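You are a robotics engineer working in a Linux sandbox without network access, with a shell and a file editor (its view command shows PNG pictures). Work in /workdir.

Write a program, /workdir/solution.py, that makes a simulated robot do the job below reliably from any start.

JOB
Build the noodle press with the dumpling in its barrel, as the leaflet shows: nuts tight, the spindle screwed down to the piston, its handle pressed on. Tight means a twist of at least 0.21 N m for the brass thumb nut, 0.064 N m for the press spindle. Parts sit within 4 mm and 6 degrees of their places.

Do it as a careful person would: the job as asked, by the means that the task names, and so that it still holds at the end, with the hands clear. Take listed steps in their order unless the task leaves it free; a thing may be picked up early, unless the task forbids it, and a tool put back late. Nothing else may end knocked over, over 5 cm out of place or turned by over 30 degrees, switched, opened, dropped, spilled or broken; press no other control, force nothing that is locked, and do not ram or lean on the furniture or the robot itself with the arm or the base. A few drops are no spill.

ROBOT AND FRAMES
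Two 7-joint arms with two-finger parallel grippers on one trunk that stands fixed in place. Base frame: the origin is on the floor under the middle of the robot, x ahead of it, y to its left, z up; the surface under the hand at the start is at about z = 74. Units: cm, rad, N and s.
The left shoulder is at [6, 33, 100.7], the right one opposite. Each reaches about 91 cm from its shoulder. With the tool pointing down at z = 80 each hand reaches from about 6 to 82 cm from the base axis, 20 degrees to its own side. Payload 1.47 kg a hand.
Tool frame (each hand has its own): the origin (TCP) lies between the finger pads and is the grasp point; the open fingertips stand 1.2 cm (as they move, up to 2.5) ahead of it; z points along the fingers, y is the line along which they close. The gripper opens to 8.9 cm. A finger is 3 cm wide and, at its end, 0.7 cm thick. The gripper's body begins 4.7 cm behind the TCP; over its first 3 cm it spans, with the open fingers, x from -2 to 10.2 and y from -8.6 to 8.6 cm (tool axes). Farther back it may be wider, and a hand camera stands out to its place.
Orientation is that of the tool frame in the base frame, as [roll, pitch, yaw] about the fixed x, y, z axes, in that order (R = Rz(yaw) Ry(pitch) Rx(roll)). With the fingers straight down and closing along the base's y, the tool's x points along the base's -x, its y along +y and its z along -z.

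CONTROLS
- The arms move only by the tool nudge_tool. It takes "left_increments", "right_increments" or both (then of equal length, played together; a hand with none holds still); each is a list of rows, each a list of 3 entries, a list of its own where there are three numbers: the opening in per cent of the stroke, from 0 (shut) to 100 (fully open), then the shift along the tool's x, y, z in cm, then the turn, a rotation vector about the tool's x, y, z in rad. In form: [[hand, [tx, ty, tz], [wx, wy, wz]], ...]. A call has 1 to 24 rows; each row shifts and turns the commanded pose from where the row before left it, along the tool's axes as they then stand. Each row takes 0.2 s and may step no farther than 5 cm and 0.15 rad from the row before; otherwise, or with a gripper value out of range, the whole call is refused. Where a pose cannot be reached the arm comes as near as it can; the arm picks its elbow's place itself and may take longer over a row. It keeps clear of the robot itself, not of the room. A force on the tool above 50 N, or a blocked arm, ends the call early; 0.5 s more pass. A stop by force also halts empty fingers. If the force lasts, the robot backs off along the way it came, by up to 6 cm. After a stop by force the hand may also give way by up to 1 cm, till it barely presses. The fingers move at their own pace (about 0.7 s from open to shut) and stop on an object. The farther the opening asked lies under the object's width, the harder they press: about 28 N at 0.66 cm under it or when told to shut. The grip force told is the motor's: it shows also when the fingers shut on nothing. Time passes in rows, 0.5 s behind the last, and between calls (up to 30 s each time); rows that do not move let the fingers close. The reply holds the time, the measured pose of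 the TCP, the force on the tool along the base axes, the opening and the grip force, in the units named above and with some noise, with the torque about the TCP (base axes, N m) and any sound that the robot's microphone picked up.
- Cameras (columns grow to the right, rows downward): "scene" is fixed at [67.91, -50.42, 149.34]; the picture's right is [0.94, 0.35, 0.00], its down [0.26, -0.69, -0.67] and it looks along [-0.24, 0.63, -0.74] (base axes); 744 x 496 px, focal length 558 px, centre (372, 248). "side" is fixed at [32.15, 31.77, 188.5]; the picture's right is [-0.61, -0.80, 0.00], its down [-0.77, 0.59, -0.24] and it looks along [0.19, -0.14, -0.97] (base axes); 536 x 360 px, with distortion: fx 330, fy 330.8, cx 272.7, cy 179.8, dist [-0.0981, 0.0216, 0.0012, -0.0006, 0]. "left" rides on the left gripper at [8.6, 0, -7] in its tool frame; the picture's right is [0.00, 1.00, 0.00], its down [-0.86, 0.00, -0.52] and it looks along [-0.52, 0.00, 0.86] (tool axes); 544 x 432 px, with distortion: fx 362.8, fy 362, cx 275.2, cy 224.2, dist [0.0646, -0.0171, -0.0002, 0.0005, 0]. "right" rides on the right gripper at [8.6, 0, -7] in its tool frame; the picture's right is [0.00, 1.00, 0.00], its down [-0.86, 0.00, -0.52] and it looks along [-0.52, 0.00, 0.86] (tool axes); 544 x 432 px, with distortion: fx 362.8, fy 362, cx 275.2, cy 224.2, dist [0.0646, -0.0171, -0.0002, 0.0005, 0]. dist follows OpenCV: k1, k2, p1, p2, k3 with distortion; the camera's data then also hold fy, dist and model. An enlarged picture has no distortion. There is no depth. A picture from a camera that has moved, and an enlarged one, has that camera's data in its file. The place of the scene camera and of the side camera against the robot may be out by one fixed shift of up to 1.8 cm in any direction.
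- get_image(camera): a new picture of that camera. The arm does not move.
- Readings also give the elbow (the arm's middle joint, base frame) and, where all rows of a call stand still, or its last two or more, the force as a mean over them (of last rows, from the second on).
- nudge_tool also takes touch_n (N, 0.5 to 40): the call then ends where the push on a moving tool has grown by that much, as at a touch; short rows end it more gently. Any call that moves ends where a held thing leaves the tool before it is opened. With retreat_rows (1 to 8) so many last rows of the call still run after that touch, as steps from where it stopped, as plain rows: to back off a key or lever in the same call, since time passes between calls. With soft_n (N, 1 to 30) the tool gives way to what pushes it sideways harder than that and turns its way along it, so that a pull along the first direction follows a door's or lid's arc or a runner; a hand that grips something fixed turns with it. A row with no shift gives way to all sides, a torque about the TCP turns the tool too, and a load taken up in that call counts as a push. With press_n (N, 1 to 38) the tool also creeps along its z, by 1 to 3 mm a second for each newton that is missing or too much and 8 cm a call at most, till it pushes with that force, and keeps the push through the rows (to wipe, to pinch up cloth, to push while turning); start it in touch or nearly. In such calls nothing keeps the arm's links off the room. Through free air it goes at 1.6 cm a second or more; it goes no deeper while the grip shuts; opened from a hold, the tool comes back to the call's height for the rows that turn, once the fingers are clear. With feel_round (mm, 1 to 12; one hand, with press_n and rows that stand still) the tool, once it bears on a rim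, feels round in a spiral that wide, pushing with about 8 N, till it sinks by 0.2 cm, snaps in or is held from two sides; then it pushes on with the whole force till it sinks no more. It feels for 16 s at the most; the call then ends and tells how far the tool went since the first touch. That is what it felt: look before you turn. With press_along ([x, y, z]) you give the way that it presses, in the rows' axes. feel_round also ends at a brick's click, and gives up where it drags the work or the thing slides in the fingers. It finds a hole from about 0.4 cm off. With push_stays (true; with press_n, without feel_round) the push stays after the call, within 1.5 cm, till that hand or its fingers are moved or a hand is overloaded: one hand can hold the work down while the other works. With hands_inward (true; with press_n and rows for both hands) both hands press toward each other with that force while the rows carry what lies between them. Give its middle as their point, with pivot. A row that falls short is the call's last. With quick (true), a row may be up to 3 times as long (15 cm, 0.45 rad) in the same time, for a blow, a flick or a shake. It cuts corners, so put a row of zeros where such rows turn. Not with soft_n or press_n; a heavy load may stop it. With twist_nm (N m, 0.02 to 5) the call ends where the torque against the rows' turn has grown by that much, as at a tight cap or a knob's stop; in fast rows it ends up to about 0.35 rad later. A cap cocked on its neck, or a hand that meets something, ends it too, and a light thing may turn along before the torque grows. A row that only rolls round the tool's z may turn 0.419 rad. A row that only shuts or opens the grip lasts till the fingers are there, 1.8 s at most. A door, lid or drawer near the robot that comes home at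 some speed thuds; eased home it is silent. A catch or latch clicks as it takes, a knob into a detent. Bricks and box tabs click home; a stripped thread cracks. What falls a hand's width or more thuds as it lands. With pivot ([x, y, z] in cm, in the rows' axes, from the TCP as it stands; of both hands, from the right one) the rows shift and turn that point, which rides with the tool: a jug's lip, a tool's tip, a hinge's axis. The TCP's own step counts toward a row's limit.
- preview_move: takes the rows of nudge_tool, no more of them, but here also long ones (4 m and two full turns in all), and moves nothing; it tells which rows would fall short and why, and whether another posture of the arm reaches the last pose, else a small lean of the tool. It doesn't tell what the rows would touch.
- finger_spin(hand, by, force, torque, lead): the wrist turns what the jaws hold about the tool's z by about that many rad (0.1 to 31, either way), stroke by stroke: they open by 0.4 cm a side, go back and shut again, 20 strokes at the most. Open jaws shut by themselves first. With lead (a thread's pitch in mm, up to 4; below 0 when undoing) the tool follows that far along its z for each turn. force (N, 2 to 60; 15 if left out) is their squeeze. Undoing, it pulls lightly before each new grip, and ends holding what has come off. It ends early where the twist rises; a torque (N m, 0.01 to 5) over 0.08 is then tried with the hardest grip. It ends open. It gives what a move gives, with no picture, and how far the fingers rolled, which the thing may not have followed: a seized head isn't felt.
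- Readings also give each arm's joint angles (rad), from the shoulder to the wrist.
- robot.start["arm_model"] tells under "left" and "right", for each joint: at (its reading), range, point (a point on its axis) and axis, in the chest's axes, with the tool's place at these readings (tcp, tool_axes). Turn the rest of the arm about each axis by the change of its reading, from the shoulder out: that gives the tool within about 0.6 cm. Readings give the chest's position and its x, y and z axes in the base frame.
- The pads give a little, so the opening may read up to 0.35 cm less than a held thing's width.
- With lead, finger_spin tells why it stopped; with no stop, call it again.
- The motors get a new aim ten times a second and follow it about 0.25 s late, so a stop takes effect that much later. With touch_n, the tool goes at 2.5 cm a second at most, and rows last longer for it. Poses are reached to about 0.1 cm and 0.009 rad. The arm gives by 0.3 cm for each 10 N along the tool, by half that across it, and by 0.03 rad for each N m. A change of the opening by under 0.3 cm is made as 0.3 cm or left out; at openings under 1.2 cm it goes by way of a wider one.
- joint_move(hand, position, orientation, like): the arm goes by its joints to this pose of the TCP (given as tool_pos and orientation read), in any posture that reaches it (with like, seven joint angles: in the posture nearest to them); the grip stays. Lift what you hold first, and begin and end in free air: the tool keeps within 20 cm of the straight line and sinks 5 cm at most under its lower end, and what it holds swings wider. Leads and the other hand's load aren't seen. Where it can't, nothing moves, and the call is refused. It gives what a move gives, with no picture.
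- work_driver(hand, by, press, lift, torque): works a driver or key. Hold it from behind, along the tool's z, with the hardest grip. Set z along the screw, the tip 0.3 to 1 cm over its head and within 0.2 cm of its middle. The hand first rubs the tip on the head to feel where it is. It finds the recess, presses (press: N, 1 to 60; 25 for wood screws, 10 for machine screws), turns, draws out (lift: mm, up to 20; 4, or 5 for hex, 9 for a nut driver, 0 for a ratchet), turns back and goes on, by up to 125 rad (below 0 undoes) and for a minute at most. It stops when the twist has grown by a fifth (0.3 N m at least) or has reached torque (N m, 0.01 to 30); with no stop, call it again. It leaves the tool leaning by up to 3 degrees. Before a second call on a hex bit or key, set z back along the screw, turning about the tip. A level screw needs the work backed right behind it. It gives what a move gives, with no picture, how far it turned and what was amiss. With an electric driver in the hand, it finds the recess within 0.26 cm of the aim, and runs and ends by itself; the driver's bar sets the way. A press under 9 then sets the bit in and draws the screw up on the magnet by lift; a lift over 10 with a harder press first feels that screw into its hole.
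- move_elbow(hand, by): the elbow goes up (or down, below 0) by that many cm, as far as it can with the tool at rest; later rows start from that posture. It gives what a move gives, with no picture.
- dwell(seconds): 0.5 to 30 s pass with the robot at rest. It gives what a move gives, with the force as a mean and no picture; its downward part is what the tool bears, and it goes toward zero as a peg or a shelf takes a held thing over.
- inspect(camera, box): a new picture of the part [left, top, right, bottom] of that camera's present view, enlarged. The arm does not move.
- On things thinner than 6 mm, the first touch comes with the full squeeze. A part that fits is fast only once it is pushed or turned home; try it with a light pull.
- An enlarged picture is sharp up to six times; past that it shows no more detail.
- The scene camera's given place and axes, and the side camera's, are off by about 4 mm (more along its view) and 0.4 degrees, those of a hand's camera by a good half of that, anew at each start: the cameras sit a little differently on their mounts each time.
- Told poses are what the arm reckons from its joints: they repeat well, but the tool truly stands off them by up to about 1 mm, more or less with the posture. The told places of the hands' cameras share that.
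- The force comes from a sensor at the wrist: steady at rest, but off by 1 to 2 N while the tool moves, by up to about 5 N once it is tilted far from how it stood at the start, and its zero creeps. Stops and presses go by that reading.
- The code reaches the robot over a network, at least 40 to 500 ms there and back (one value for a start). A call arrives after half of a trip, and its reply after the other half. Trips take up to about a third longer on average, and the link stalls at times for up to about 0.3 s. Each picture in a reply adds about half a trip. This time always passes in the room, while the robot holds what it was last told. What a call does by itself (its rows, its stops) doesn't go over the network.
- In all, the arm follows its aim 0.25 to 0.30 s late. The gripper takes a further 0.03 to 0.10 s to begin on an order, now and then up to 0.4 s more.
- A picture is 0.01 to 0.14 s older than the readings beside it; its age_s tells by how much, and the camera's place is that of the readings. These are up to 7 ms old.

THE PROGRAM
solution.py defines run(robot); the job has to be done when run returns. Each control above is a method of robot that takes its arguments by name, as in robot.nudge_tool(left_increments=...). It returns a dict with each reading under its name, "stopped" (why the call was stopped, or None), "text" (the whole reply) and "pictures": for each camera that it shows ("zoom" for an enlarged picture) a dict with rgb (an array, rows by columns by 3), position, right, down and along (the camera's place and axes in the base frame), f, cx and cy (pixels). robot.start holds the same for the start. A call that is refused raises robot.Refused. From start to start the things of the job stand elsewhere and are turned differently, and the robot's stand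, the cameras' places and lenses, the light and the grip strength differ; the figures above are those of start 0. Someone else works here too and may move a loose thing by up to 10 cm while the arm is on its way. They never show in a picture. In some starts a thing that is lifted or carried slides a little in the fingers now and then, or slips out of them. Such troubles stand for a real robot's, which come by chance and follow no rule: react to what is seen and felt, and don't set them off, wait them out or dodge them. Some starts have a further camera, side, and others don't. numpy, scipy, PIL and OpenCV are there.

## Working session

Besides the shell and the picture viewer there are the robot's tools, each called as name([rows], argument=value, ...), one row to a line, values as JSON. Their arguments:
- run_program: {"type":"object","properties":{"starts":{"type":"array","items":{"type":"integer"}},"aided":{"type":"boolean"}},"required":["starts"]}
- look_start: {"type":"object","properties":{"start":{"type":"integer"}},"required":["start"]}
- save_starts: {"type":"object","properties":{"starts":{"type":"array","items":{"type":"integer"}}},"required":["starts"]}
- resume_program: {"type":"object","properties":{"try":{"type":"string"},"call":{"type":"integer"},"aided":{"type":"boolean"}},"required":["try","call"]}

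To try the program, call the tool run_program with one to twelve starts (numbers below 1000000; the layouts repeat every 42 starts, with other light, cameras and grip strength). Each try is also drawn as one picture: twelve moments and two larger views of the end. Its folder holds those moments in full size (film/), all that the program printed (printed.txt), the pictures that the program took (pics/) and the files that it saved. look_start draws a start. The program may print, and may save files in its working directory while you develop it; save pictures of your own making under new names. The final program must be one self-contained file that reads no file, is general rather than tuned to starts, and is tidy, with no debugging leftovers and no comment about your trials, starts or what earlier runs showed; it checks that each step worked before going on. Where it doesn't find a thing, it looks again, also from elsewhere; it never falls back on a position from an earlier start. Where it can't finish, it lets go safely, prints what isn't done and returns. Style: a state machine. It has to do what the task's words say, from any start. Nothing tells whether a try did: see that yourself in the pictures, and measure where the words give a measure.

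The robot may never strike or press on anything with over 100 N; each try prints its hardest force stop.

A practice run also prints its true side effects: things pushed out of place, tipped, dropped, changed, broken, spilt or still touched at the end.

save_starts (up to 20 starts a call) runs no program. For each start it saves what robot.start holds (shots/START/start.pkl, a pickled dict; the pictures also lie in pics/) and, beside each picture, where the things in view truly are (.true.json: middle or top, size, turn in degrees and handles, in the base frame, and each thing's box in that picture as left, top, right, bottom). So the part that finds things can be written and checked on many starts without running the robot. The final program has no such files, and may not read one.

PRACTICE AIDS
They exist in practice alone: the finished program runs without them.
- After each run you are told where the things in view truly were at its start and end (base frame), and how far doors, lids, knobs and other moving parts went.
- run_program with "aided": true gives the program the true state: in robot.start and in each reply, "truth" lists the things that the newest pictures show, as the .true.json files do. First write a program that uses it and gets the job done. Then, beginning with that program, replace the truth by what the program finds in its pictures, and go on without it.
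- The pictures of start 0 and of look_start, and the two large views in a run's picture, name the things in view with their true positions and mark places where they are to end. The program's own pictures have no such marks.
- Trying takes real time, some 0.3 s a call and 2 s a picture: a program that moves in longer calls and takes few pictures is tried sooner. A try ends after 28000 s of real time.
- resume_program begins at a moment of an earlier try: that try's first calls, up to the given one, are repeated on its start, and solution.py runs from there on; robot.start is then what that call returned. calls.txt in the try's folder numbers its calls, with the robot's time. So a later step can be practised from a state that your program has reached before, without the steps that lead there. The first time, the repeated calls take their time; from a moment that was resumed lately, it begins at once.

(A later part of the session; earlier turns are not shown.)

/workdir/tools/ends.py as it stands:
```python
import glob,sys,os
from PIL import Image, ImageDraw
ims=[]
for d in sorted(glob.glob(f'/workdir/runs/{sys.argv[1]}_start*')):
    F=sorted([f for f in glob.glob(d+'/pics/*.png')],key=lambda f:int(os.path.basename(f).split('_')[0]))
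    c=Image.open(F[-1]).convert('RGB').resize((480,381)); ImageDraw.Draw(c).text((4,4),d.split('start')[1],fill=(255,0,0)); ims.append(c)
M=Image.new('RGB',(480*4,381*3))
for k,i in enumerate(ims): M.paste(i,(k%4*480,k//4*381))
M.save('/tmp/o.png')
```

run_program(starts=[204,205,206,207,208,209,210,211,212,213,214,215], aided=false)

```text
start 204: the program ran to its end; ended at 1482 s after 654 calls; force stops 0; side effects: none; picture: runs/089_start204/film.png
truly, at the start (base frame, cm): cast iron press foot middle [49.6, 15.2, 75.6], turned -90.0 degrees; catch dish middle [40.9, 36.2, 75.2], turned -87.0 degrees; three-cornered plate middle [41.2, 56.7, 74.8], turned -87.0 degrees; three-armed yoke middle [56.7, 57.5, 75.4], turned -87.0 degrees; press leg middle [62.2, -3.5, 84.4], turned -90.0 degrees; brass sleeve middle [52.7, -3.5, 79.1], turned -90.0 degrees; press leg middle [62.2, -11.0, 84.4], turned -90.0 degrees; brass sleeve middle [52.7, -11.0, 79.1], turned -90.0 degrees; press leg middle [62.2, -18.5, 84.4], turned -90.0 degrees; brass sleeve middle [52.7, -18.5, 79.1], turned -90.0 degrees; holed die cup middle [52.0, 35.7, 75.6], turned -87.0 degrees; press barrel middle [52.7, -28.0, 77.5], turned -90.0 degrees; rice dumpling middle [38.7, -28.0, 76.1], turned -90.0 degrees; press piston middle [44.2, -18.5, 77.0], turned -90.0 degrees; brass thumb nut middle [37.2, -3.5, 75.1], turned -90.0 degrees; brass thumb nut middle [37.2, -11.0, 75.1], turned -90.0 degrees
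truly, at the end (base frame, cm): cast iron press foot middle [49.6, 15.2, 75.6], turned -90.0 degrees; catch dish middle [49.6, 15.2, 76.2], turned -85.0 degrees; three-cornered plate middle [51.5, 15.2, 83.6], turned -90.0 degrees; three-armed yoke middle [51.4, 15.2, 94.5], turned -90.0 degrees; press leg middle [56.8, 15.2, 85.4], turned -92.0 degrees; brass sleeve middle [56.8, 15.3, 88.7], turned -58.0 degrees; press leg middle [46.0, 21.4, 85.4], turned -152.0 degrees; brass sleeve middle [46.0, 21.4, 88.7], turned -59.0 degrees; press leg middle [46.1, 9.0, 85.4], turned -32.0 degrees; brass sleeve middle [46.1, 9.0, 88.7], turned -60.0 degrees; holed die cup middle [49.8, 15.2, 84.4], turned -87.0 degrees; press barrel middle [49.8, 15.2, 86.7], turned -59.0 degrees; rice dumpling middle [49.8, 15.2, 85.3], turned -80.0 degrees; press piston middle [49.9, 15.3, 89.6], turned -44.0 degrees; brass thumb nut middle [56.8, 15.2, 95.0], turned -114.0 degrees; brass thumb nut middle [46.0, 21.4, 95.0], turned -170.0 degrees
The noodle press is built.

start 205: the program ran to its end; ended at 1336 s after 614 calls; force stops 0; side effects: none; picture: runs/089_start205/film.png
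truly, at the start (base frame, cm): cast iron press foot middle [56.2, 30.0, 75.6], turned -90.0 degrees; catch dish middle [45.7, 50.0, 75.2], turned -90.0 degrees; three-cornered plate middle [47.0, 70.5, 74.8], turned -90.0 degrees; three-armed yoke middle [62.5, 70.5, 75.4], turned -90.0 degrees; press leg middle [66.8, 11.9, 84.4], turned -90.0 degrees; brass sleeve middle [57.3, 11.8, 79.1], turned -90.0 degrees; press leg middle [66.9, 4.4, 84.4], turned -90.0 degrees; brass sleeve middle [57.4, 4.3, 79.1], turned -90.0 degrees; press leg middle [66.9, -3.1, 84.4], turned -90.0 degrees; brass sleeve middle [57.4, -3.2, 79.1], turned -90.0 degrees; holed die cup middle [56.7, 49.0, 75.6], turned -90.0 degrees; press barrel middle [57.5, -12.7, 77.5], turned -90.0 degrees; rice dumpling middle [43.5, -12.8, 76.1], turned -90.0 degrees; press piston middle [48.9, -3.2, 77.0], turned -90.0 degrees; brass thumb nut middle [41.8, 11.7, 75.1], turned -90.0 degrees; brass thumb nut middle [41.9, 4.2, 75.1], turned -90.0 degrees
truly, at the end (base frame, cm): cast iron press foot middle [56.2, 30.0, 75.6], turned -90.0 degrees; catch dish middle [56.2, 30.1, 76.2], turned -73.0 degrees; three-cornered plate middle [58.0, 30.0, 83.6], turned -90.0 degrees; three-armed yoke middle [58.0, 30.0, 94.5], turned -90.0 degrees; press leg middle [63.4, 30.0, 85.4], turned -2.0 degrees; brass sleeve middle [63.4, 30.0, 88.7], turned -43.0 degrees; press leg middle [52.6, 36.2, 85.4], turned -62.0 degrees; brass sleeve middle [52.6, 36.2, 88.7], turned -45.0 degrees; press leg middle [52.6, 23.7, 85.4], turned -31.0 degrees; brass sleeve middle [52.7, 23.7, 88.7], turned -76.0 degrees; holed die cup middle [56.3, 30.0, 84.4], turned 135.0 degrees; press barrel middle [56.3, 29.9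, 86.7], turned -104.0 degrees; rice dumpling middle [56.3, 29.9, 85.3], turned -53.0 degrees; press piston middle [56.4, 29.9, 89.6], turned -59.0 degrees; brass thumb nut middle [63.4, 30.0, 95.0], turned -114.0 degrees; brass thumb nut middle [52.6, 36.2, 95.0], turned -113.0 degrees
The noodle press is built.

start 206: the program ran to its end; ended at 1243 s after 618 calls; force stops 0; side effects: none; picture: runs/089_start206/film.png
truly, at the start (base frame, cm): cast iron press foot middle [61.2, 25.0, 75.6], turned -90.0 degrees; catch dish middle [49.2, 46.6, 75.2], turned -90.0 degrees; three-cornered plate middle [50.4, 67.1, 74.8], turned -90.0 degrees; three-armed yoke middle [65.9, 67.2, 75.4], turned -90.0 degrees; press leg middle [71.3, 6.5, 84.4], turned -88.0 degrees; brass sleeve middle [61.8, 6.2, 79.1], turned -88.0 degrees; press leg middle [71.5, -1.0, 84.4], turned -88.0 degrees; brass sleeve middle [62.0, -1.2, 79.1], turned -88.0 degrees; press leg middle [71.7, -8.5, 84.4], turned -88.0 degrees; brass sleeve middle [62.3, -8.7, 79.1], turned -88.0 degrees; holed die cup middle [60.2, 45.7, 75.6], turned -90.0 degrees; press barrel middle [62.5, -18.2, 77.5], turned -88.0 degrees; rice dumpling middle [48.5, -18.7, 76.1], turned -88.0 degrees; press piston middle [53.8, -9.0, 77.0], turned -88.0 degrees; brass thumb nut middle [46.3, 5.8, 75.1], turned -88.0 degrees; brass thumb nut middle [46.5, -1.7, 75.1], turned -88.0 degrees
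truly, at the end (base frame, cm): cast iron press foot middle [61.2, 25.0, 75.6], turned -90.0 degrees; catch dish middle [61.2, 25.0, 76.2], turned -75.0 degrees; three-cornered plate middle [63.0, 25.0, 83.6], turned -90.0 degrees; three-armed yoke middle [63.0, 25.0, 94.5], turned -90.0 degrees; press leg middle [68.4, 25.0, 85.4], turned -92.0 degrees; brass sleeve middle [68.3, 25.0, 88.7], turned -13.0 degrees; press leg middle [57.6, 31.3, 85.4], turned -152.0 degrees; brass sleeve middle [57.6, 31.2, 88.7], turned -41.0 degrees; press leg middle [57.6, 18.8, 85.4], turned -32.0 degrees; brass sleeve middle [57.6, 18.7, 88.7], turned -58.0 degrees; holed die cup middle [61.2, 25.0, 84.4], turned 151.0 degrees; press barrel middle [61.2, 25.0, 86.7], turned -89.0 degrees; rice dumpling middle [61.2, 24.7, 85.3], turned -80.0 degrees; press piston middle [61.3, 25.0, 89.6], turned -58.0 degrees; brass thumb nut middle [68.4, 25.0, 95.0], turned -109.0 degrees; brass thumb nut middle [57.6, 31.3, 95.0], turned -109.0 degrees
The noodle press is built.

start 207: the program ran to its end; ended at 1339 s after 632 calls; force stops 0; side effects: none; picture: runs/089_start207/film.png
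truly, at the start (base frame, cm): cast iron press foot middle [61.2, 15.0, 75.6], turned -90.0 degrees; catch dish middle [49.4, 35.9, 75.2], turned -93.0 degrees; three-cornered plate middle [51.8, 56.3, 74.8], turned -93.0 degrees; three-armed yoke middle [67.3, 55.4, 75.4], turned -93.0 degrees; press leg middle [72.2, -3.5, 84.4], turned -90.0 degrees; brass sleeve middle [62.7, -3.5, 79.1], turned -90.0 degrees; press leg middle [72.2, -11.0, 84.4], turned -90.0 degrees; brass sleeve middle [62.7, -11.0, 79.1], turned -90.0 degrees; press leg middle [72.2, -18.5, 84.4], turned -90.0 degrees; brass sleeve middle [62.7, -18.5, 79.1], turned -90.0 degrees; holed die cup middle [60.3, 34.3, 75.6], turned -93.0 degrees; press barrel middle [62.7, -28.0, 77.5], turned -90.0 degrees; rice dumpling middle [48.7, -28.0, 76.1], turned -90.0 degrees; press piston middle [54.2, -18.5, 77.0], turned -90.0 degrees; brass thumb nut middle [47.2, -3.5, 75.1], turned -90.0 degrees; brass thumb nut middle [47.2, -11.0, 75.1], turned -90.0 degrees
truly, at the end (base frame, cm): cast iron press foot middle [61.2, 15.0, 75.6], turned -90.0 degrees; catch dish middle [61.2, 15.1, 76.2], turned -77.0 degrees; three-cornered plate middle [63.0, 15.0, 83.6], turned -90.0 degrees; three-armed yoke middle [63.0, 15.0, 94.5], turned -90.0 degrees; press leg middle [68.4, 15.0, 85.4], turned -92.0 degrees; brass sleeve middle [68.4, 15.0, 88.7], turned 102.0 degrees; press leg middle [57.6, 21.3, 85.4], turned 29.0 degrees; brass sleeve middle [57.7, 21.2, 88.7], turned -90.0 degrees; press leg middle [57.6, 8.8, 85.4], turned -32.0 degrees; brass sleeve middle [57.6, 8.8, 88.7], turned 1.0 degrees; holed die cup middle [61.2, 15.0, 84.4], turned 148.0 degrees; press barrel middle [61.2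, 15.0, 86.7], turned 15.0 degrees; rice dumpling middle [61.4, 14.9, 85.3], turned -105.0 degrees; press piston middle [61.2, 15.1, 89.6], turned -135.0 degrees; brass thumb nut middle [68.4, 15.0, 95.0], turned -112.0 degrees; brass thumb nut middle [57.6, 21.2, 95.0], turned -171.0 degrees
The noodle press is built.

start 208: the program ran to its end; ended at 1427 s after 635 calls; force stops 0; side effects: none; picture: runs/089_start208/film.png
truly, at the start (base frame, cm): cast iron press foot middle [46.2, 15.0, 75.6], turned -90.0 degrees; catch dish middle [35.7, 35.0, 75.2], turned -90.0 degrees; three-cornered plate middle [37.0, 55.5, 74.8], turned -90.0 degrees; three-armed yoke middle [52.5, 55.5, 75.4], turned -90.0 degrees; press leg middle [57.2, -3.5, 84.4], turned -90.0 degrees; brass sleeve middle [47.7, -3.5, 79.1], turned -90.0 degrees; press leg middle [57.2, -11.0, 84.4], turned -90.0 degrees; brass sleeve middle [47.7, -11.0, 79.1], turned -90.0 degrees; press leg middle [57.2, -18.5, 84.4], turned -90.0 degrees; brass sleeve middle [47.7, -18.5, 79.1], turned -90.0 degrees; holed die cup middle [46.7, 34.0, 75.6], turned -90.0 degrees; press barrel middle [47.7, -28.0, 77.5], turned -90.0 degrees; rice dumpling middle [33.7, -28.0, 76.1], turned -90.0 degrees; press piston middle [39.2, -18.5, 77.0], turned -90.0 degrees; brass thumb nut middle [32.2, -3.5, 75.1], turned -90.0 degrees; brass thumb nut middle [32.2, -11.0, 75.1], turned -90.0 degrees
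truly, at the end (base frame, cm): cast iron press foot middle [46.2, 15.0, 75.6], turned -90.0 degrees; catch dish middle [46.2, 15.0, 76.2], turned -87.0 degrees; three-cornered plate middle [48.0, 15.0, 83.6], turned -90.0 degrees; three-armed yoke middle [48.0, 15.0, 94.5], turned -90.0 degrees; press leg middle [53.4, 15.0, 85.4], turned -91.0 degrees; brass sleeve middle [53.4, 15.0, 88.7], turned -59.0 degrees; press leg middle [42.6, 21.3, 85.4], turned -62.0 degrees; brass sleeve middle [42.7, 21.3, 88.7], turned -59.0 degrees; press leg middle [42.6, 8.8, 85.4], turned -32.0 degrees; brass sleeve middle [42.6, 8.8, 88.7], turned -73.0 degrees; holed die cup middle [46.2, 15.1, 84.4], turned 154.0 degrees; press barrel middle [46.3, 15.1, 86.7], turned -60.0 degrees; rice dumpling middle [46.3, 15.0, 85.3], turned -83.0 degrees; press piston middle [46.3, 15.2, 89.6], turned -45.0 degrees; brass thumb nut middle [53.4, 15.0, 95.0], turned -110.0 degrees; brass thumb nut middle [42.6, 21.3, 95.0], turned -174.0 degrees
The noodle press is built.

start 209: the program ran to its end; ended at 1271 s after 622 calls; force stops 0; side effects: none; picture: runs/089_start209/film.png
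truly, at the start (base frame, cm): cast iron press foot middle [56.2, 25.0, 75.6], turned -90.0 degrees; catch dish middle [44.8, 47.1, 75.2], turned -90.0 degrees; three-cornered plate middle [46.1, 67.6, 74.8], turned -90.0 degrees; three-armed yoke middle [61.6, 67.7, 75.4], turned -90.0 degrees; press leg middle [67.2, 6.5, 84.4], turned -90.0 degrees; brass sleeve middle [57.7, 6.5, 79.1], turned -90.0 degrees; press leg middle [67.2, -1.0, 84.4], turned -90.0 degrees; brass sleeve middle [57.7, -1.0, 79.1], turned -90.0 degrees; press leg middle [67.2, -8.5, 84.4], turned -90.0 degrees; brass sleeve middle [57.7, -8.5, 79.1], turned -90.0 degrees; holed die cup middle [55.8, 46.1, 75.6], turned -90.0 degrees; press barrel middle [57.7, -18.0, 77.5], turned -90.0 degrees; rice dumpling middle [43.7, -18.0, 76.1], turned -90.0 degrees; press piston middle [49.2, -8.5, 77.0], turned -90.0 degrees; brass thumb nut middle [42.2, 6.5, 75.1], turned -90.0 degrees; brass thumb nut middle [42.2, -1.0, 75.1], turned -90.0 degrees
truly, at the end (base frame, cm): cast iron press foot middle [56.2, 25.0, 75.6], turned -90.0 degrees; catch dish middle [56.2, 25.0, 76.2], turned -74.0 degrees; three-cornered plate middle [58.0, 25.0, 83.6], turned -90.0 degrees; three-armed yoke middle [58.0, 25.1, 94.5], turned -90.0 degrees; press leg middle [63.4, 25.0, 85.4], turned -2.0 degrees; brass sleeve middle [63.4, 25.0, 88.7], turned -53.0 degrees; press leg middle [52.6, 31.3, 85.4], turned 28.0 degrees; brass sleeve middle [52.6, 31.3, 88.7], turned -44.0 degrees; press leg middle [52.6, 18.8, 85.4], turned -32.0 degrees; brass sleeve middle [52.6, 18.8, 88.7], turned -58.0 degrees; holed die cup middle [56.3, 25.0, 84.4], turned 153.0 degrees; press barrel middle [56.4, 25.1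, 86.7], turned 79.0 degrees; rice dumpling middle [56.4, 25.1, 85.3], turned -82.0 degrees; press piston middle [56.4, 25.1, 89.6], turned -45.0 degrees; brass thumb nut middle [63.4, 25.0, 95.0], turned -114.0 degrees; brass thumb nut middle [52.6, 31.3, 95.0], turned -113.0 degrees
The noodle press is built.

start 210: the program ran to its end; ended at 1196 s after 612 calls; force stops 0; side effects: none; picture: runs/089_start210/film.png
truly, at the start (base frame, cm): cast iron press foot middle [61.2, 25.0, 75.6], turned -90.0 degrees; catch dish middle [49.5, 48.2, 75.2], turned -94.0 degrees; three-cornered plate middle [52.4, 68.5, 74.8], turned -94.0 degrees; three-armed yoke middle [67.8, 67.3, 75.4], turned -94.0 degrees; press leg middle [72.2, 6.5, 84.4], turned -90.0 degrees; brass sleeve middle [62.7, 6.5, 79.1], turned -90.0 degrees; press leg middle [72.2, -1.0, 84.4], turned -90.0 degrees; brass sleeve middle [62.7, -1.0, 79.1], turned -90.0 degrees; press leg middle [72.2, -8.5, 84.4], turned -90.0 degrees; brass sleeve middle [62.7, -8.5, 79.1], turned -90.0 degrees; holed die cup middle [60.4, 46.3, 75.6], turned -94.0 degrees; press barrel middle [62.7, -18.0, 77.5], turned -90.0 degrees; rice dumpling middle [48.7, -18.0, 76.1], turned -90.0 degrees; press piston middle [54.2, -8.5, 77.0], turned -90.0 degrees; brass thumb nut middle [47.2, 6.5, 75.1], turned -90.0 degrees; brass thumb nut middle [47.2, -1.0, 75.1], turned -90.0 degrees
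truly, at the end (base frame, cm): cast iron press foot middle [61.2, 25.0, 75.6], turned -90.0 degrees; catch dish middle [61.2, 25.0, 76.2], turned -80.0 degrees; three-cornered plate middle [63.0, 25.1, 83.6], turned -90.0 degrees; three-armed yoke middle [63.0, 25.1, 94.5], turned -90.0 degrees; press leg middle [68.4, 25.0, 85.4], turned -92.0 degrees; brass sleeve middle [68.4, 25.1, 88.7], turned -15.0 degrees; press leg middle [57.6, 31.3, 85.4], turned 28.0 degrees; brass sleeve middle [57.6, 31.2, 88.7], turned -43.0 degrees; press leg middle [57.6, 18.8, 85.4], turned -31.0 degrees; brass sleeve middle [57.6, 18.8, 88.7], turned -58.0 degrees; holed die cup middle [61.3, 25.0, 84.4], turned 146.0 degrees; press barrel middle [61.3, 25.0, 86.7], turned -122.0 degrees; rice dumpling middle [61.1, 24.9, 85.3], turned -82.0 degrees; press piston middle [61.4, 24.9, 89.6], turned -60.0 degrees; brass thumb nut middle [68.4, 25.0, 95.0], turned -110.0 degrees; brass thumb nut middle [57.6, 31.3, 95.0], turned -113.0 degrees
The noodle press is built.

start 211: the program ran to its end; ended at 1401 s after 692 calls; force stops 0; side effects: none; picture: runs/089_start211/film.png
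truly, at the start (base frame, cm): cast iron press foot middle [56.2, 10.0, 75.6], turned -90.0 degrees; catch dish middle [45.7, 30.0, 75.2], turned -90.0 degrees; three-cornered plate middle [47.0, 50.5, 74.8], turned -90.0 degrees; three-armed yoke middle [62.5, 50.5, 75.4], turned -90.0 degrees; press leg middle [67.2, -8.5, 84.4], turned -90.0 degrees; brass sleeve middle [57.7, -8.5, 79.1], turned -90.0 degrees; press leg middle [67.2, -16.0, 84.4], turned -90.0 degrees; brass sleeve middle [57.7, -16.0, 79.1], turned -90.0 degrees; press leg middle [67.2, -23.5, 84.4], turned -90.0 degrees; brass sleeve middle [57.7, -23.5, 79.1], turned -90.0 degrees; holed die cup middle [56.7, 29.0, 75.6], turned -90.0 degrees; press barrel middle [57.7, -33.0, 77.5], turned -90.0 degrees; rice dumpling middle [43.7, -33.0, 76.1], turned -90.0 degrees; press piston middle [49.2, -23.5, 77.0], turned -90.0 degrees; brass thumb nut middle [42.2, -8.5, 75.1], turned -90.0 degrees; brass thumb nut middle [42.2, -16.0, 75.1], turned -90.0 degrees
truly, at the end (base frame, cm): cast iron press foot middle [56.2, 10.0, 75.6], turned -90.0 degrees; catch dish middle [56.2, 10.0, 76.2], turned -89.0 degrees; three-cornered plate middle [58.0, 10.0, 83.6], turned -90.0 degrees; three-armed yoke middle [58.0, 10.0, 94.5], turned -90.0 degrees; press leg middle [63.4, 10.0, 85.4], turned -2.0 degrees; brass sleeve middle [63.4, 10.0, 88.7], turned -55.0 degrees; press leg middle [52.6, 16.3, 85.4], turned 28.0 degrees; brass sleeve middle [52.6, 16.3, 88.7], turned -26.0 degrees; press leg middle [52.6, 3.8, 85.4], turned -32.0 degrees; brass sleeve middle [52.6, 3.9, 88.7], turned -60.0 degrees; holed die cup middle [56.2, 9.9, 84.4], turned -90.0 degrees; press barrel middle [56.2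, 9.9, 86.7], turned -165.0 degrees; rice dumpling middle [55.9, 10.0, 85.3], turned 57.0 degrees; press piston middle [56.2, 10.0, 89.6], turned -120.0 degrees; brass thumb nut middle [63.4, 10.0, 95.0], turned -112.0 degrees; brass thumb nut middle [52.6, 16.3, 95.0], turned -171.0 degrees
nut: the left hand fell short: stopped in row 6 (left hand): the held thing left the tool; the commanded pose is now the measured one
nut: it is not where it was
The noodle press is built.

start 212: the program ran to its end; ended at 475 s after 230 calls; force stops 1, the hardest at 66 N; side effects: none; picture: runs/089_start212/film.png
truly, at the start (base frame, cm): cast iron press foot middle [61.2, 15.0, 75.6], turned -90.0 degrees; catch dish middle [51.1, 36.1, 75.2], turned -88.0 degrees; three-cornered plate middle [51.7, 56.6, 74.8], turned -88.0 degrees; three-armed yoke middle [67.2, 57.2, 75.4], turned -88.0 degrees; press leg middle [72.2, -3.5, 84.4], turned -90.0 degrees; brass sleeve middle [62.7, -3.5, 79.1], turned -90.0 degrees; press leg middle [72.2, -11.0, 84.4], turned -90.0 degrees; brass sleeve middle [62.7, -11.0, 79.1], turned -90.0 degrees; press leg middle [72.2, -18.5, 84.4], turned -90.0 degrees; brass sleeve middle [62.7, -18.5, 79.1], turned -90.0 degrees; holed die cup middle [62.1, 35.5, 75.6], turned -88.0 degrees; press barrel middle [62.7, -28.0, 77.5], turned -90.0 degrees; rice dumpling middle [48.7, -28.0, 76.1], turned -90.0 degrees; press piston middle [54.2, -18.5, 77.0], turned -90.0 degrees; brass thumb nut middle [47.2, -3.5, 75.1], turned -90.0 degrees; brass thumb nut middle [47.2, -11.0, 75.1], turned -90.0 degrees
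truly, at the end (base frame, cm): cast iron press foot middle [64.1, 15.4, 75.6], turned -84.0 degrees; catch dish middle [64.2, 15.5, 76.2], turned -67.0 degrees; three-cornered plate middle [63.4, 13.7, 83.6], turned 156.0 degrees; three-armed yoke middle [67.2, 57.2, 75.4], turned -88.0 degrees; press leg middle [71.3, 16.1, 85.4], turned -84.0 degrees; brass sleeve middle [62.7, -3.5, 79.1], turned -90.0 degrees; press leg middle [59.9, 21.2, 85.4], turned 36.0 degrees; brass sleeve middle [62.7, -11.0, 79.1], turned -90.0 degrees; press leg middle [61.2, 8.8, 85.4], turned -24.0 degrees; brass sleeve middle [62.7, -18.5, 79.1], turned -90.0 degrees; holed die cup middle [64.1, 15.3, 84.4], turned 159.0 degrees; press barrel middle [62.7, -28.0, 77.5], turned -90.0 degrees; rice dumpling middle [48.7, -28.0, 76.1], turned -90.0 degrees; press piston middle [54.2, -18.5, 77.0], turned -90.0 degrees; brass thumb nut middle [47.2, -3.5, 75.1], turned -90.0 degrees; brass thumb nut middle [47.2, -11.0, 75.1], turned -90.0 degrees
leg: the press has been moved
leg: the press has been moved
plate: the right hand finds no free way
barrel: the left hand fell short: stopped in row 11 (right hand): the force on the tool passed its limit at 66 N (the readings are from after the stop) (hand on the other arm); the commanded pose is now the measured one
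barrel: it is nowhere to be seen
barrel: it is nowhere to be seen
barrel: it is nowhere to be seen
barrel: it is nowhere to be seen
barrel: it is nowhere to be seen
barrel: it is nowhere to be seen
barrel: it is nowhere to be seen
Not done: barrel, dumpling, piston, sleeve, sleeve, sleeve, yoke, nut, nut, nut, spindle, handle
barrel: the right hand finds no free way

start 213: the program ran to its end; ended at 1306 s after 625 calls; force stops 0; side effects: none; picture: runs/089_start213/film.png
truly, at the start (base frame, cm): cast iron press foot middle [61.2, 25.0, 75.6], turned -90.0 degrees; catch dish middle [49.8, 46.4, 75.2], turned -92.0 degrees; three-cornered plate middle [51.7, 66.8, 74.8], turned -92.0 degrees; three-armed yoke middle [67.2, 66.4, 75.4], turned -92.0 degrees; press leg middle [72.3, 6.3, 84.4], turned -91.0 degrees; brass sleeve middle [62.8, 6.4, 79.1], turned -91.0 degrees; press leg middle [72.2, -1.2, 84.4], turned -91.0 degrees; brass sleeve middle [62.7, -1.1, 79.1], turned -91.0 degrees; press leg middle [72.1, -8.7, 84.4], turned -91.0 degrees; brass sleeve middle [62.6, -8.6, 79.1], turned -91.0 degrees; holed die cup middle [60.8, 45.0, 75.6], turned -92.0 degrees; press barrel middle [62.5, -18.1, 77.5], turned -91.0 degrees; rice dumpling middle [48.5, -18.0, 76.1], turned -91.0 degrees; press piston middle [54.1, -8.5, 77.0], turned -91.0 degrees; brass thumb nut middle [47.3, 6.5, 75.1], turned -91.0 degrees; brass thumb nut middle [47.2, -1.0, 75.1], turned -91.0 degrees
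truly, at the end (base frame, cm): cast iron press foot middle [61.2, 25.0, 75.6], turned -91.0 degrees; catch dish middle [61.3, 24.8, 76.2], turned -78.0 degrees; three-cornered plate middle [62.9, 24.9, 83.6], turned -91.0 degrees; three-armed yoke middle [62.9, 25.0, 94.5], turned -91.0 degrees; press leg middle [68.4, 24.9, 85.4], turned -93.0 degrees; brass sleeve middle [68.3, 24.9, 88.7], turned -17.0 degrees; press leg middle [57.6, 31.3, 85.4], turned 27.0 degrees; brass sleeve middle [57.7, 31.2, 88.7], turned -46.0 degrees; press leg middle [57.5, 18.8, 85.4], turned -32.0 degrees; brass sleeve middle [57.5, 18.7, 88.7], turned -60.0 degrees; holed die cup middle [61.1, 25.0, 84.4], turned 151.0 degrees; press barrel middle [61.2, 25.1, 86.7], turned -91.0 degrees; rice dumpling middle [61.1, 25.0, 85.3], turned -82.0 degrees; press piston middle [61.2, 25.1, 89.6], turned -46.0 degrees; brass thumb nut middle [68.4, 24.9, 95.0], turned -117.0 degrees; brass thumb nut middle [57.6, 31.3, 95.0], turned -115.0 degrees
The noodle press is built.

start 214: the program ran to its end; ended at 1277 s after 623 calls; force stops 0; side effects: none; picture: runs/089_start214/film.png
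truly, at the start (base frame, cm): cast iron press foot middle [51.2, 25.0, 75.6], turned -90.0 degrees; catch dish middle [41.4, 46.1, 75.2], turned -89.0 degrees; three-cornered plate middle [42.2, 66.6, 74.8], turned -89.0 degrees; three-armed yoke middle [57.7, 67.0, 75.4], turned -89.0 degrees; press leg middle [62.2, 6.5, 84.4], turned -90.0 degrees; brass sleeve middle [52.7, 6.5, 79.1], turned -90.0 degrees; press leg middle [62.2, -1.0, 84.4], turned -90.0 degrees; brass sleeve middle [52.7, -1.0, 79.1], turned -90.0 degrees; press leg middle [62.2, -8.5, 84.4], turned -90.0 degrees; brass sleeve middle [52.7, -8.5, 79.1], turned -90.0 degrees; holed die cup middle [52.4, 45.3, 75.6], turned -89.0 degrees; press barrel middle [52.7, -18.0, 77.5], turned -90.0 degrees; rice dumpling middle [38.7, -18.0, 76.1], turned -90.0 degrees; press piston middle [44.2, -8.5, 77.0], turned -90.0 degrees; brass thumb nut middle [37.2, 6.5, 75.1], turned -90.0 degrees; brass thumb nut middle [37.2, -1.0, 75.1], turned -90.0 degrees
truly, at the end (base frame, cm): cast iron press foot middle [51.2, 25.0, 75.6], turned -90.0 degrees; catch dish middle [51.2, 25.0, 76.2], turned -73.0 degrees; three-cornered plate middle [53.0, 25.0, 83.6], turned -90.0 degrees; three-armed yoke middle [53.0, 25.0, 94.5], turned -90.0 degrees; press leg middle [58.4, 25.0, 85.4], turned -2.0 degrees; brass sleeve middle [58.4, 25.0, 88.7], turned -57.0 degrees; press leg middle [47.6, 31.2, 85.4], turned -61.0 degrees; brass sleeve middle [47.6, 31.2, 88.7], turned -45.0 degrees; press leg middle [47.6, 18.8, 85.4], turned -31.0 degrees; brass sleeve middle [47.7, 18.8, 88.7], turned -59.0 degrees; holed die cup middle [51.2, 25.0, 84.4], turned 152.0 degrees; press barrel middle [51.3, 25.0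, 86.7], turned -104.0 degrees; rice dumpling middle [51.2, 25.0, 85.3], turned -81.0 degrees; press piston middle [51.4, 25.1, 89.6], turned -45.0 degrees; brass thumb nut middle [58.4, 25.0, 95.0], turned -129.0 degrees; brass thumb nut middle [47.6, 31.2, 95.0], turned -113.0 degrees
The noodle press is built.

start 215: the program ran to its end; ended at 1310 s after 641 calls; force stops 0; side effects: none; picture: runs/089_start215/film.png
truly, at the start (base frame, cm): cast iron press foot middle [57.5, 25.5, 75.6], turned -89.0 degrees; catch dish middle [45.6, 45.7, 75.2], turned -89.0 degrees; three-cornered plate middle [46.6, 66.2, 74.8], turned -89.0 degrees; three-armed yoke middle [62.1, 66.4, 75.4], turned -89.0 degrees; press leg middle [66.4, 7.3, 84.4], turned -88.0 degrees; brass sleeve middle [56.9, 6.9, 79.1], turned -88.0 degrees; press leg middle [66.7, -0.2, 84.4], turned -88.0 degrees; brass sleeve middle [57.2, -0.5, 79.1], turned -88.0 degrees; press leg middle [67.0, -7.7, 84.4], turned -88.0 degrees; brass sleeve middle [57.5, -8.0, 79.1], turned -88.0 degrees; holed die cup middle [56.7, 44.9, 75.6], turned -89.0 degrees; press barrel middle [57.8, -17.5, 77.5], turned -88.0 degrees; rice dumpling middle [43.9, -18.0, 76.1], turned -88.0 degrees; press piston middle [49.0, -8.4, 77.0], turned -88.0 degrees; brass thumb nut middle [41.5, 6.4, 75.1], turned -88.0 degrees; brass thumb nut middle [41.7, -1.1, 75.1], turned -88.0 degrees
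truly, at the end (base frame, cm): cast iron press foot middle [57.5, 25.5, 75.6], turned -89.0 degrees; catch dish middle [57.5, 25.6, 76.2], turned -72.0 degrees; three-cornered plate middle [59.3, 25.6, 83.6], turned -89.0 degrees; three-armed yoke middle [59.3, 25.6, 94.5], turned -89.0 degrees; press leg middle [64.7, 25.6, 85.4], turned -1.0 degrees; brass sleeve middle [64.7, 25.6, 88.7], turned -54.0 degrees; press leg middle [53.8, 31.7, 85.4], turned 29.0 degrees; brass sleeve middle [53.8, 31.7, 88.7], turned -41.0 degrees; press leg middle [54.0, 19.3, 85.4], turned -31.0 degrees; brass sleeve middle [54.0, 19.2, 88.7], turned -56.0 degrees; holed die cup middle [57.6, 25.6, 84.4], turned 155.0 degrees; press barrel middle [57.6, 25.6, 86.7], turned 78.0 degrees; rice dumpling middle [57.7, 25.6, 85.3], turned -78.0 degrees; press piston middle [57.7, 25.7, 89.6], turned -57.0 degrees; brass thumb nut middle [64.7, 25.6, 95.0], turned -109.0 degrees; brass thumb nut middle [53.8, 31.7, 95.0], turned -108.0 degrees
The noodle press is built.
```

```bash
cd /workdir && cmp solution.py dev/final_089.py && echo same && ls runs | tail -13 && PYTHONPATH=tools:$PYTHONPATH python3 tools/ends.py 089; ls runs/089_start212 runs/089_start212/film
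```

```text
same
088_start184
089_start204
089_start205
089_start206
089_start207
089_start208
089_start209
089_start210
089_start211
089_start212
089_start213
089_start214
089_start215
runs/089_start212:
calls.txt
film
film.png
pics
printed.txt
solution.py

runs/089_start212/film:
00_0s.png
01_25s.png
02_47s.png
03_89s.png
04_106s.png
05_136s.png
06_164s.png
07_213s.png
08_256s.png
09_326s.png
10_385s.png
11_475s.png
```

View /workdir/runs/089_start212/film.png

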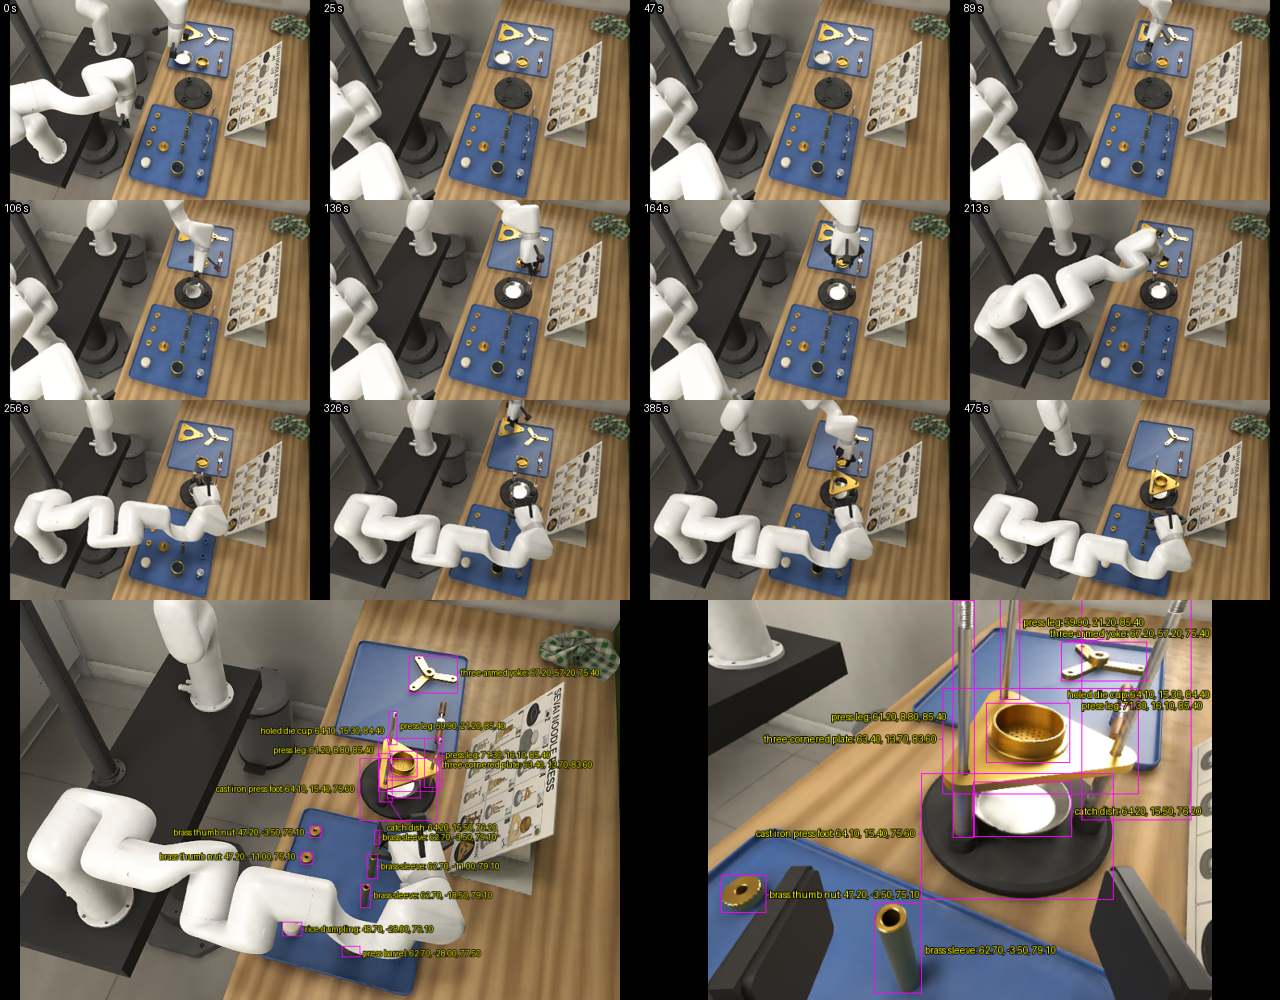

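View /tmp/o.png

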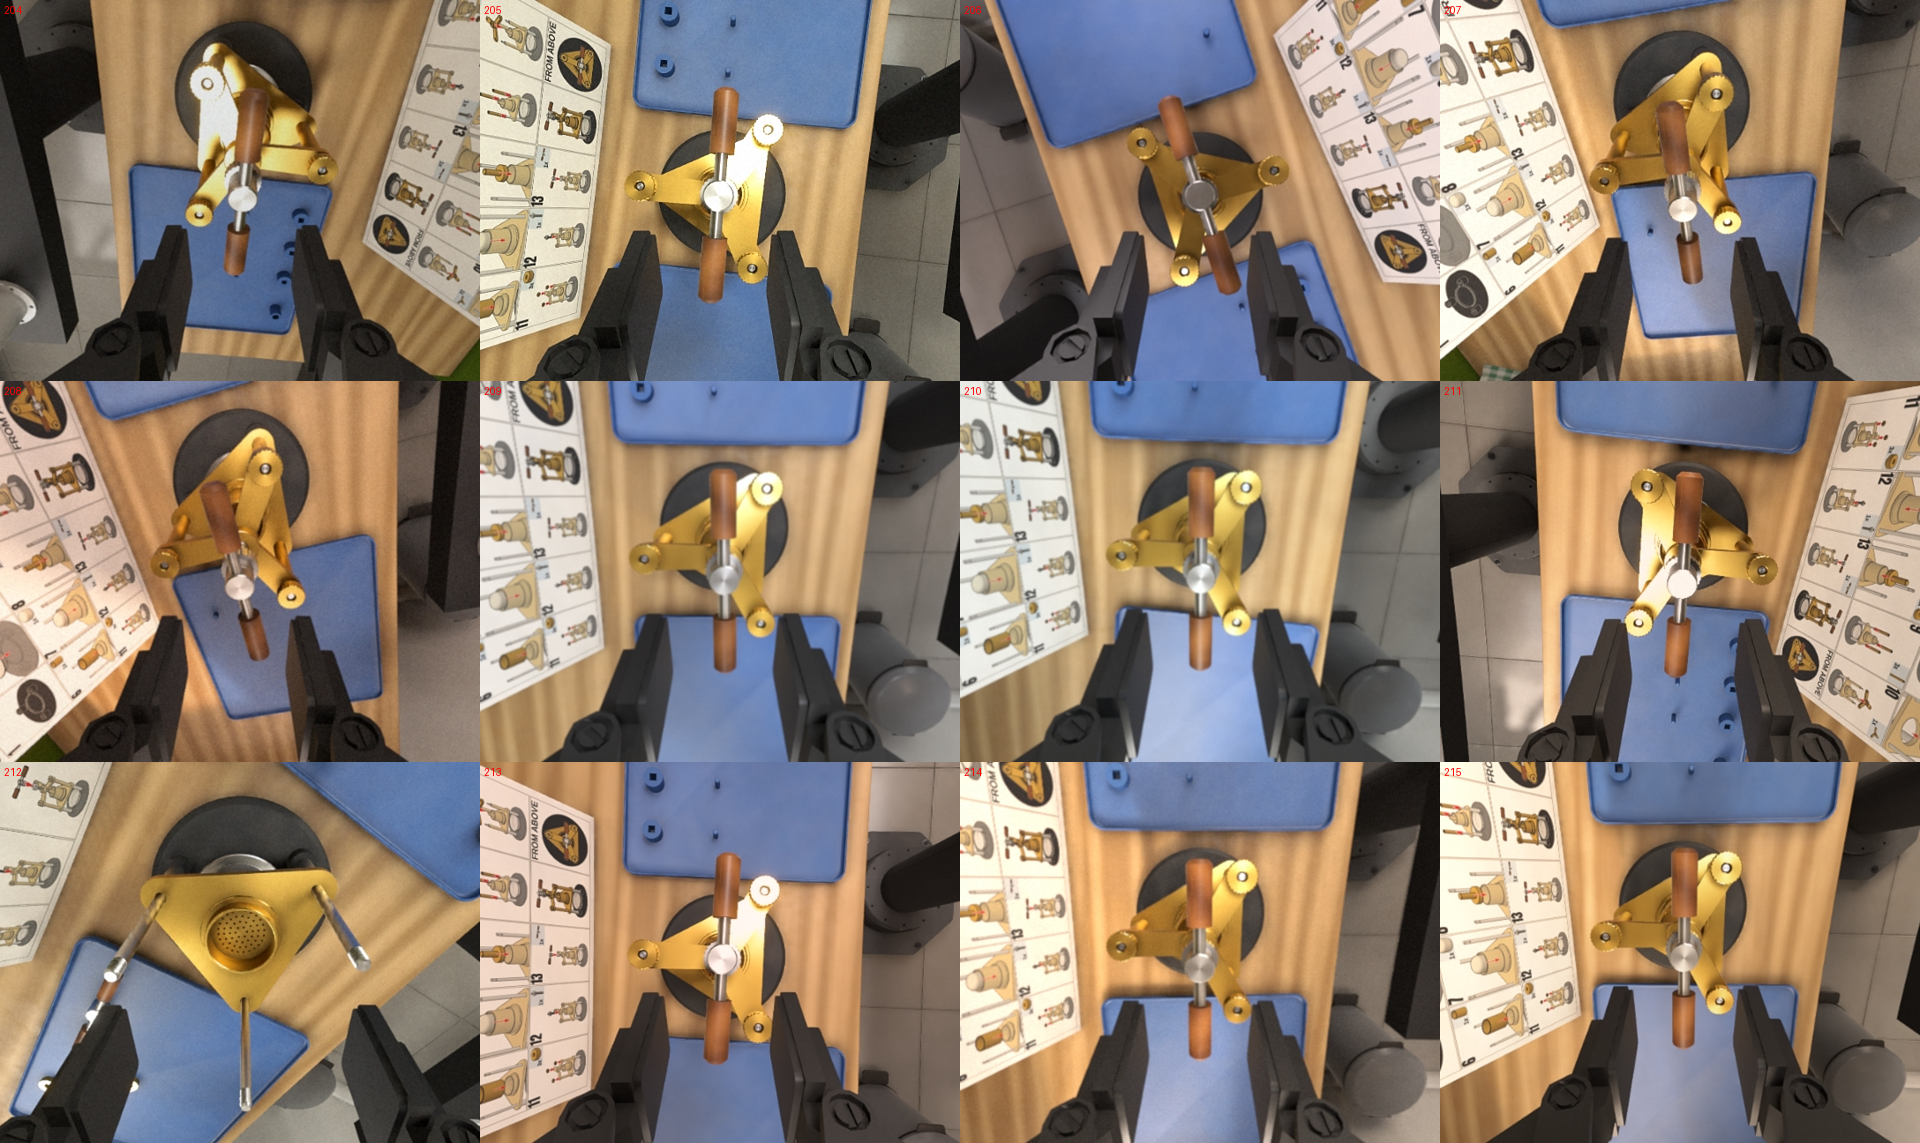

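```bash
cd /workdir && sed -n 1,165p src/e_plan.py
```

```text
# ---------------------------------------------------------------------------- planning

SAFE = 2.2   # the gap that a travelling hand keeps to everything
IN_HOLDERS = ("leg", "spindle")
ON_ALL_LEGS = ("plate", "yoke")     # these tip in the fingers where one leg misses its hole


class Scene:
    """What is known to stand on the table."""

    def __init__(self):
        self.trays = []
        self.loose = []     # parts that are still to be built in
        self.press = []     # the foot, and the parts on it in their order
        self.holders = []
        self.hands = []     # the one that holds the last leg, while it does

    @property
    def bodies(self):
        return self.loose + self.press + self.holders + self.hands

    def built(self, kind):
        return [body for body in self.press if body.kind == kind]

    def depth(self, points):
        """How far inside a tray points lie."""
        return np.max([tray.depth(points) for tray in self.trays], 0)

    def floor(self, places):
        """The height at which a part comes to lie that falls on places; not a number on the leaflet."""
        on_leaflet = np.max([tray.pose.local(places)[:, 0] - tray.half[0] for tray in self.trays], 0) > 1.5
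        on_foot = norm((places - self.press[0].pose.p)[:, :2], axis=1) < 9
        heights = [TRAY, TABLE + STEPS["dish"].seat, np.nan]
        return np.select([self.depth(places) > 0, on_foot, on_leaflet], heights, TABLE)

    def sunk(self, body):
        """How far a body seems to reach into the trays or the table."""
        return (np.where(self.depth(body.skin) > 1, TRAY, TABLE) - body.skin[:, 2]).max()

    def is_free(self, body, gap):
        """Whether a body keeps that gap to all else that is known; below zero they may touch."""
        others = self.loose + self.press + ([] if body.kind in STANDS else self.holders)
        return all(norm(a.middle - b.middle) > 1 and a.shape.distance(a.pose.local(b.skin)).min() > gap
                   for other in others if other is not body
                   and norm(other.middle - body.middle) < 25 for a, b in ((body, other), (other, body)))

    def obstacles(self, *but):
        """Points on all but some bodies, on the trays' rims, and on the leaflet that leans behind them."""
        points = [body.skin for body in self.bodies if body not in but]
        for tray in self.trays:
            sheet = grid((15, 0), (15, 40), 2.0, 0).reshape(-1, 3)
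            sheet = np.c_[tray.half[0] + 2.5 + 0.45 * sheet[:, 0], sheet[:, 1], TABLE + sheet[:, 0]]
            points += [tray.rim, tray.pose(sheet)]
        return np.concatenate(points or [np.zeros((1, 3))])

    def guides(self, step):
        """The bodies that the step's next part goes on or in."""
        guides, number = self.built(step.guide), len(self.built(step.kind))
        return guides[number:number + 1] if len(guides) == step.count else guides

    def place(self, step):
        """Where the step's next part is let go."""
        foot, guides = self.press[0].pose, self.guides(step)
        middle, yaw = np.mean([guide.top for guide in guides], 0), foot.yaw
        if step.kind == "leg":
            taken = [round(heading(foot.local(leg.pose.p)) / THIRD) % 3 for leg in self.built("leg")]
            socket = min({0, 1, 2}.difference(taken))
            middle, yaw = foot(CORNERS[socket]), yaw + socket * THIRD
        elif len(guides) == 3:
            yaw += np.mean([wrap(heading(leg.top - middle) - yaw, THIRD) for leg in guides])
        return upright([*middle[:2], foot.p[2] + step.seat], yaw)

    def aims(self, step):
        """The points of the guides that the step's next part meets first."""
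        points = np.concatenate([guide.skin for guide in self.guides(step)])
        gaps = SHAPES[step.kind].distance((self.place(step) + step.entry * UP).local(points))
        return points[gaps < gaps.min() + 0.5] + 0.1 * UP

    def spots(self, part):
        """Free places on the trays where a part can be put down, nearest to the press first."""
        places = np.concatenate([tray.pose(grid((0, 0), tray.half - part.shape.radius - 2, 2.5, TRAY).reshape(-1, 3))
                                 for tray in self.trays])
        for body in self.bodies:
            if body is not part:
                places = places[norm((places - body.middle)[:, :2], axis=1) > body.shape.radius + part.shape.radius + 3]
        return sorted(places, key=lambda place: norm(place - self.press[0].pose.p))


def clearance(points, tool, width):
    """The gap between a hand and the nearest of some points, up to 3 cm."""
    boxes, local = hand_boxes(width), tool.local(points)
    local = local[((local > boxes.min((0, 1)) - 3) & (local < boxes.max((0, 1)) + 3)).all(1)]
    outside = np.maximum(boxes[:, 0, None] - local, local - boxes[:, 1, None])
    return norm(np.maximum(outside, 0), axis=-1).min(initial=3.0)


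def lowest(tool, width):
    """The height of a hand's lowest corner."""
    boxes = hand_boxes(width)
    return tool.p[2] + (boxes * tool.R[2]).min(1).sum(1).min()


def room(arm, points, tool):
    """The gap round a hand and its load at a tool pose, up to 3 cm."""
    gaps = [clearance(points, tool, arm.width), lowest(tool, arm.width) - TRAY]
    if arm.load:
        shape, pose = arm.load.shape, tool @ arm.hold + -STEPS[arm.load.kind].sag * UP
        local = pose.local(points)
        local = local[((local > shape.skin.min(0) - 3) & (local < shape.skin.max(0) + 3)).all(1)]
        gaps += [shape.distance(local).min(initial=3.0), pose(shape.skin)[:, 2].min() - TRAY]
    return min(gaps)


def lookout(arm, tools, aims, scene):
    """The tool pose from which a hand sees the most of some points, the earlier ones preferred."""
    points, others = scene.obstacles(arm.load), [body for body in scene.press if body is not arm.load]
    best = (-math.inf, None)
    for k, (tool, slack) in enumerate(zip(tools, arm.slack(tools))):
        if slack > 0 and room(arm, points, tool) > SAFE:
            load = [Body(arm.load.kind, tool @ arm.hold)] if arm.load else []
            worth = visible(aims, arm.last_view.at(tool, arm.width), others + load).mean() - 0.2 * k / len(tools)
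            best = max(best, (worth, tool), key=first)
    return best[1]


def route(arm, goal, scene):
    """Poses that take an arm and its load up, across and down to goal, clear of everything."""
    start, gap = arm.pose, functools.partial(room, arm, scene.obstacles(arm.load))

    @functools.cache
    def passable(a, b, margin):
        poses = [a, *arm.between(a, b, 1.8 * margin)]
        if norm((a.p - b.p)[:2]) < 1 and norm(rotvec(a.R.T @ b.R)) < 0.1:
            margin = min(gap(a), gap(b), margin) - 0.4
        return all(gap(pose) >= margin for pose in poses) and (arm.slack(poses[1:]) > -0.15).all()

    rises = (0, 2, 5, 9, 13, 18, 24)
    line = arm.between(start, goal, 1.0)
    middle = line[len(line) // 2]
    inward = polar(1, arm.azimuth(middle.p) + math.pi)
    vias = [[middle + pull * inward + (z - middle.p[2]) * UP] for pull in (0, 10, 20) for z in (96, 102, 107, 113)]
    ways = [[up, *via, over, goal] for up, via, over in itertools.product(
        [start + rise * UP for rise in rises], [[], *vias], [goal + rise * UP for rise in rises])]
    ways.sort(key=lambda way: norm(np.diff([pose.p for pose in [start, *way]], axis=0), axis=1).sum())
    for margin, way in itertools.product((SAFE, SAFE / 2), ways):
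        if all(passable(a, b, margin) for a, b in zip([start, *way], way)):
            return way
    raise NoWay(f"the {arm.hand} hand finds no free way")


@dataclass
class Grasp:
    """A tool pose in a part's frame. Grasps of one family hold the part alike."""
    pose: Pose
    lean: float
    facing: float
    family: tuple
    back: float     # how far along its axis the hand comes in

    def near(self, pose):
        """The tool pose before the hand comes in on a part in that pose."""
        return pose @ self.pose @ Pose(-self.back * UP)
```

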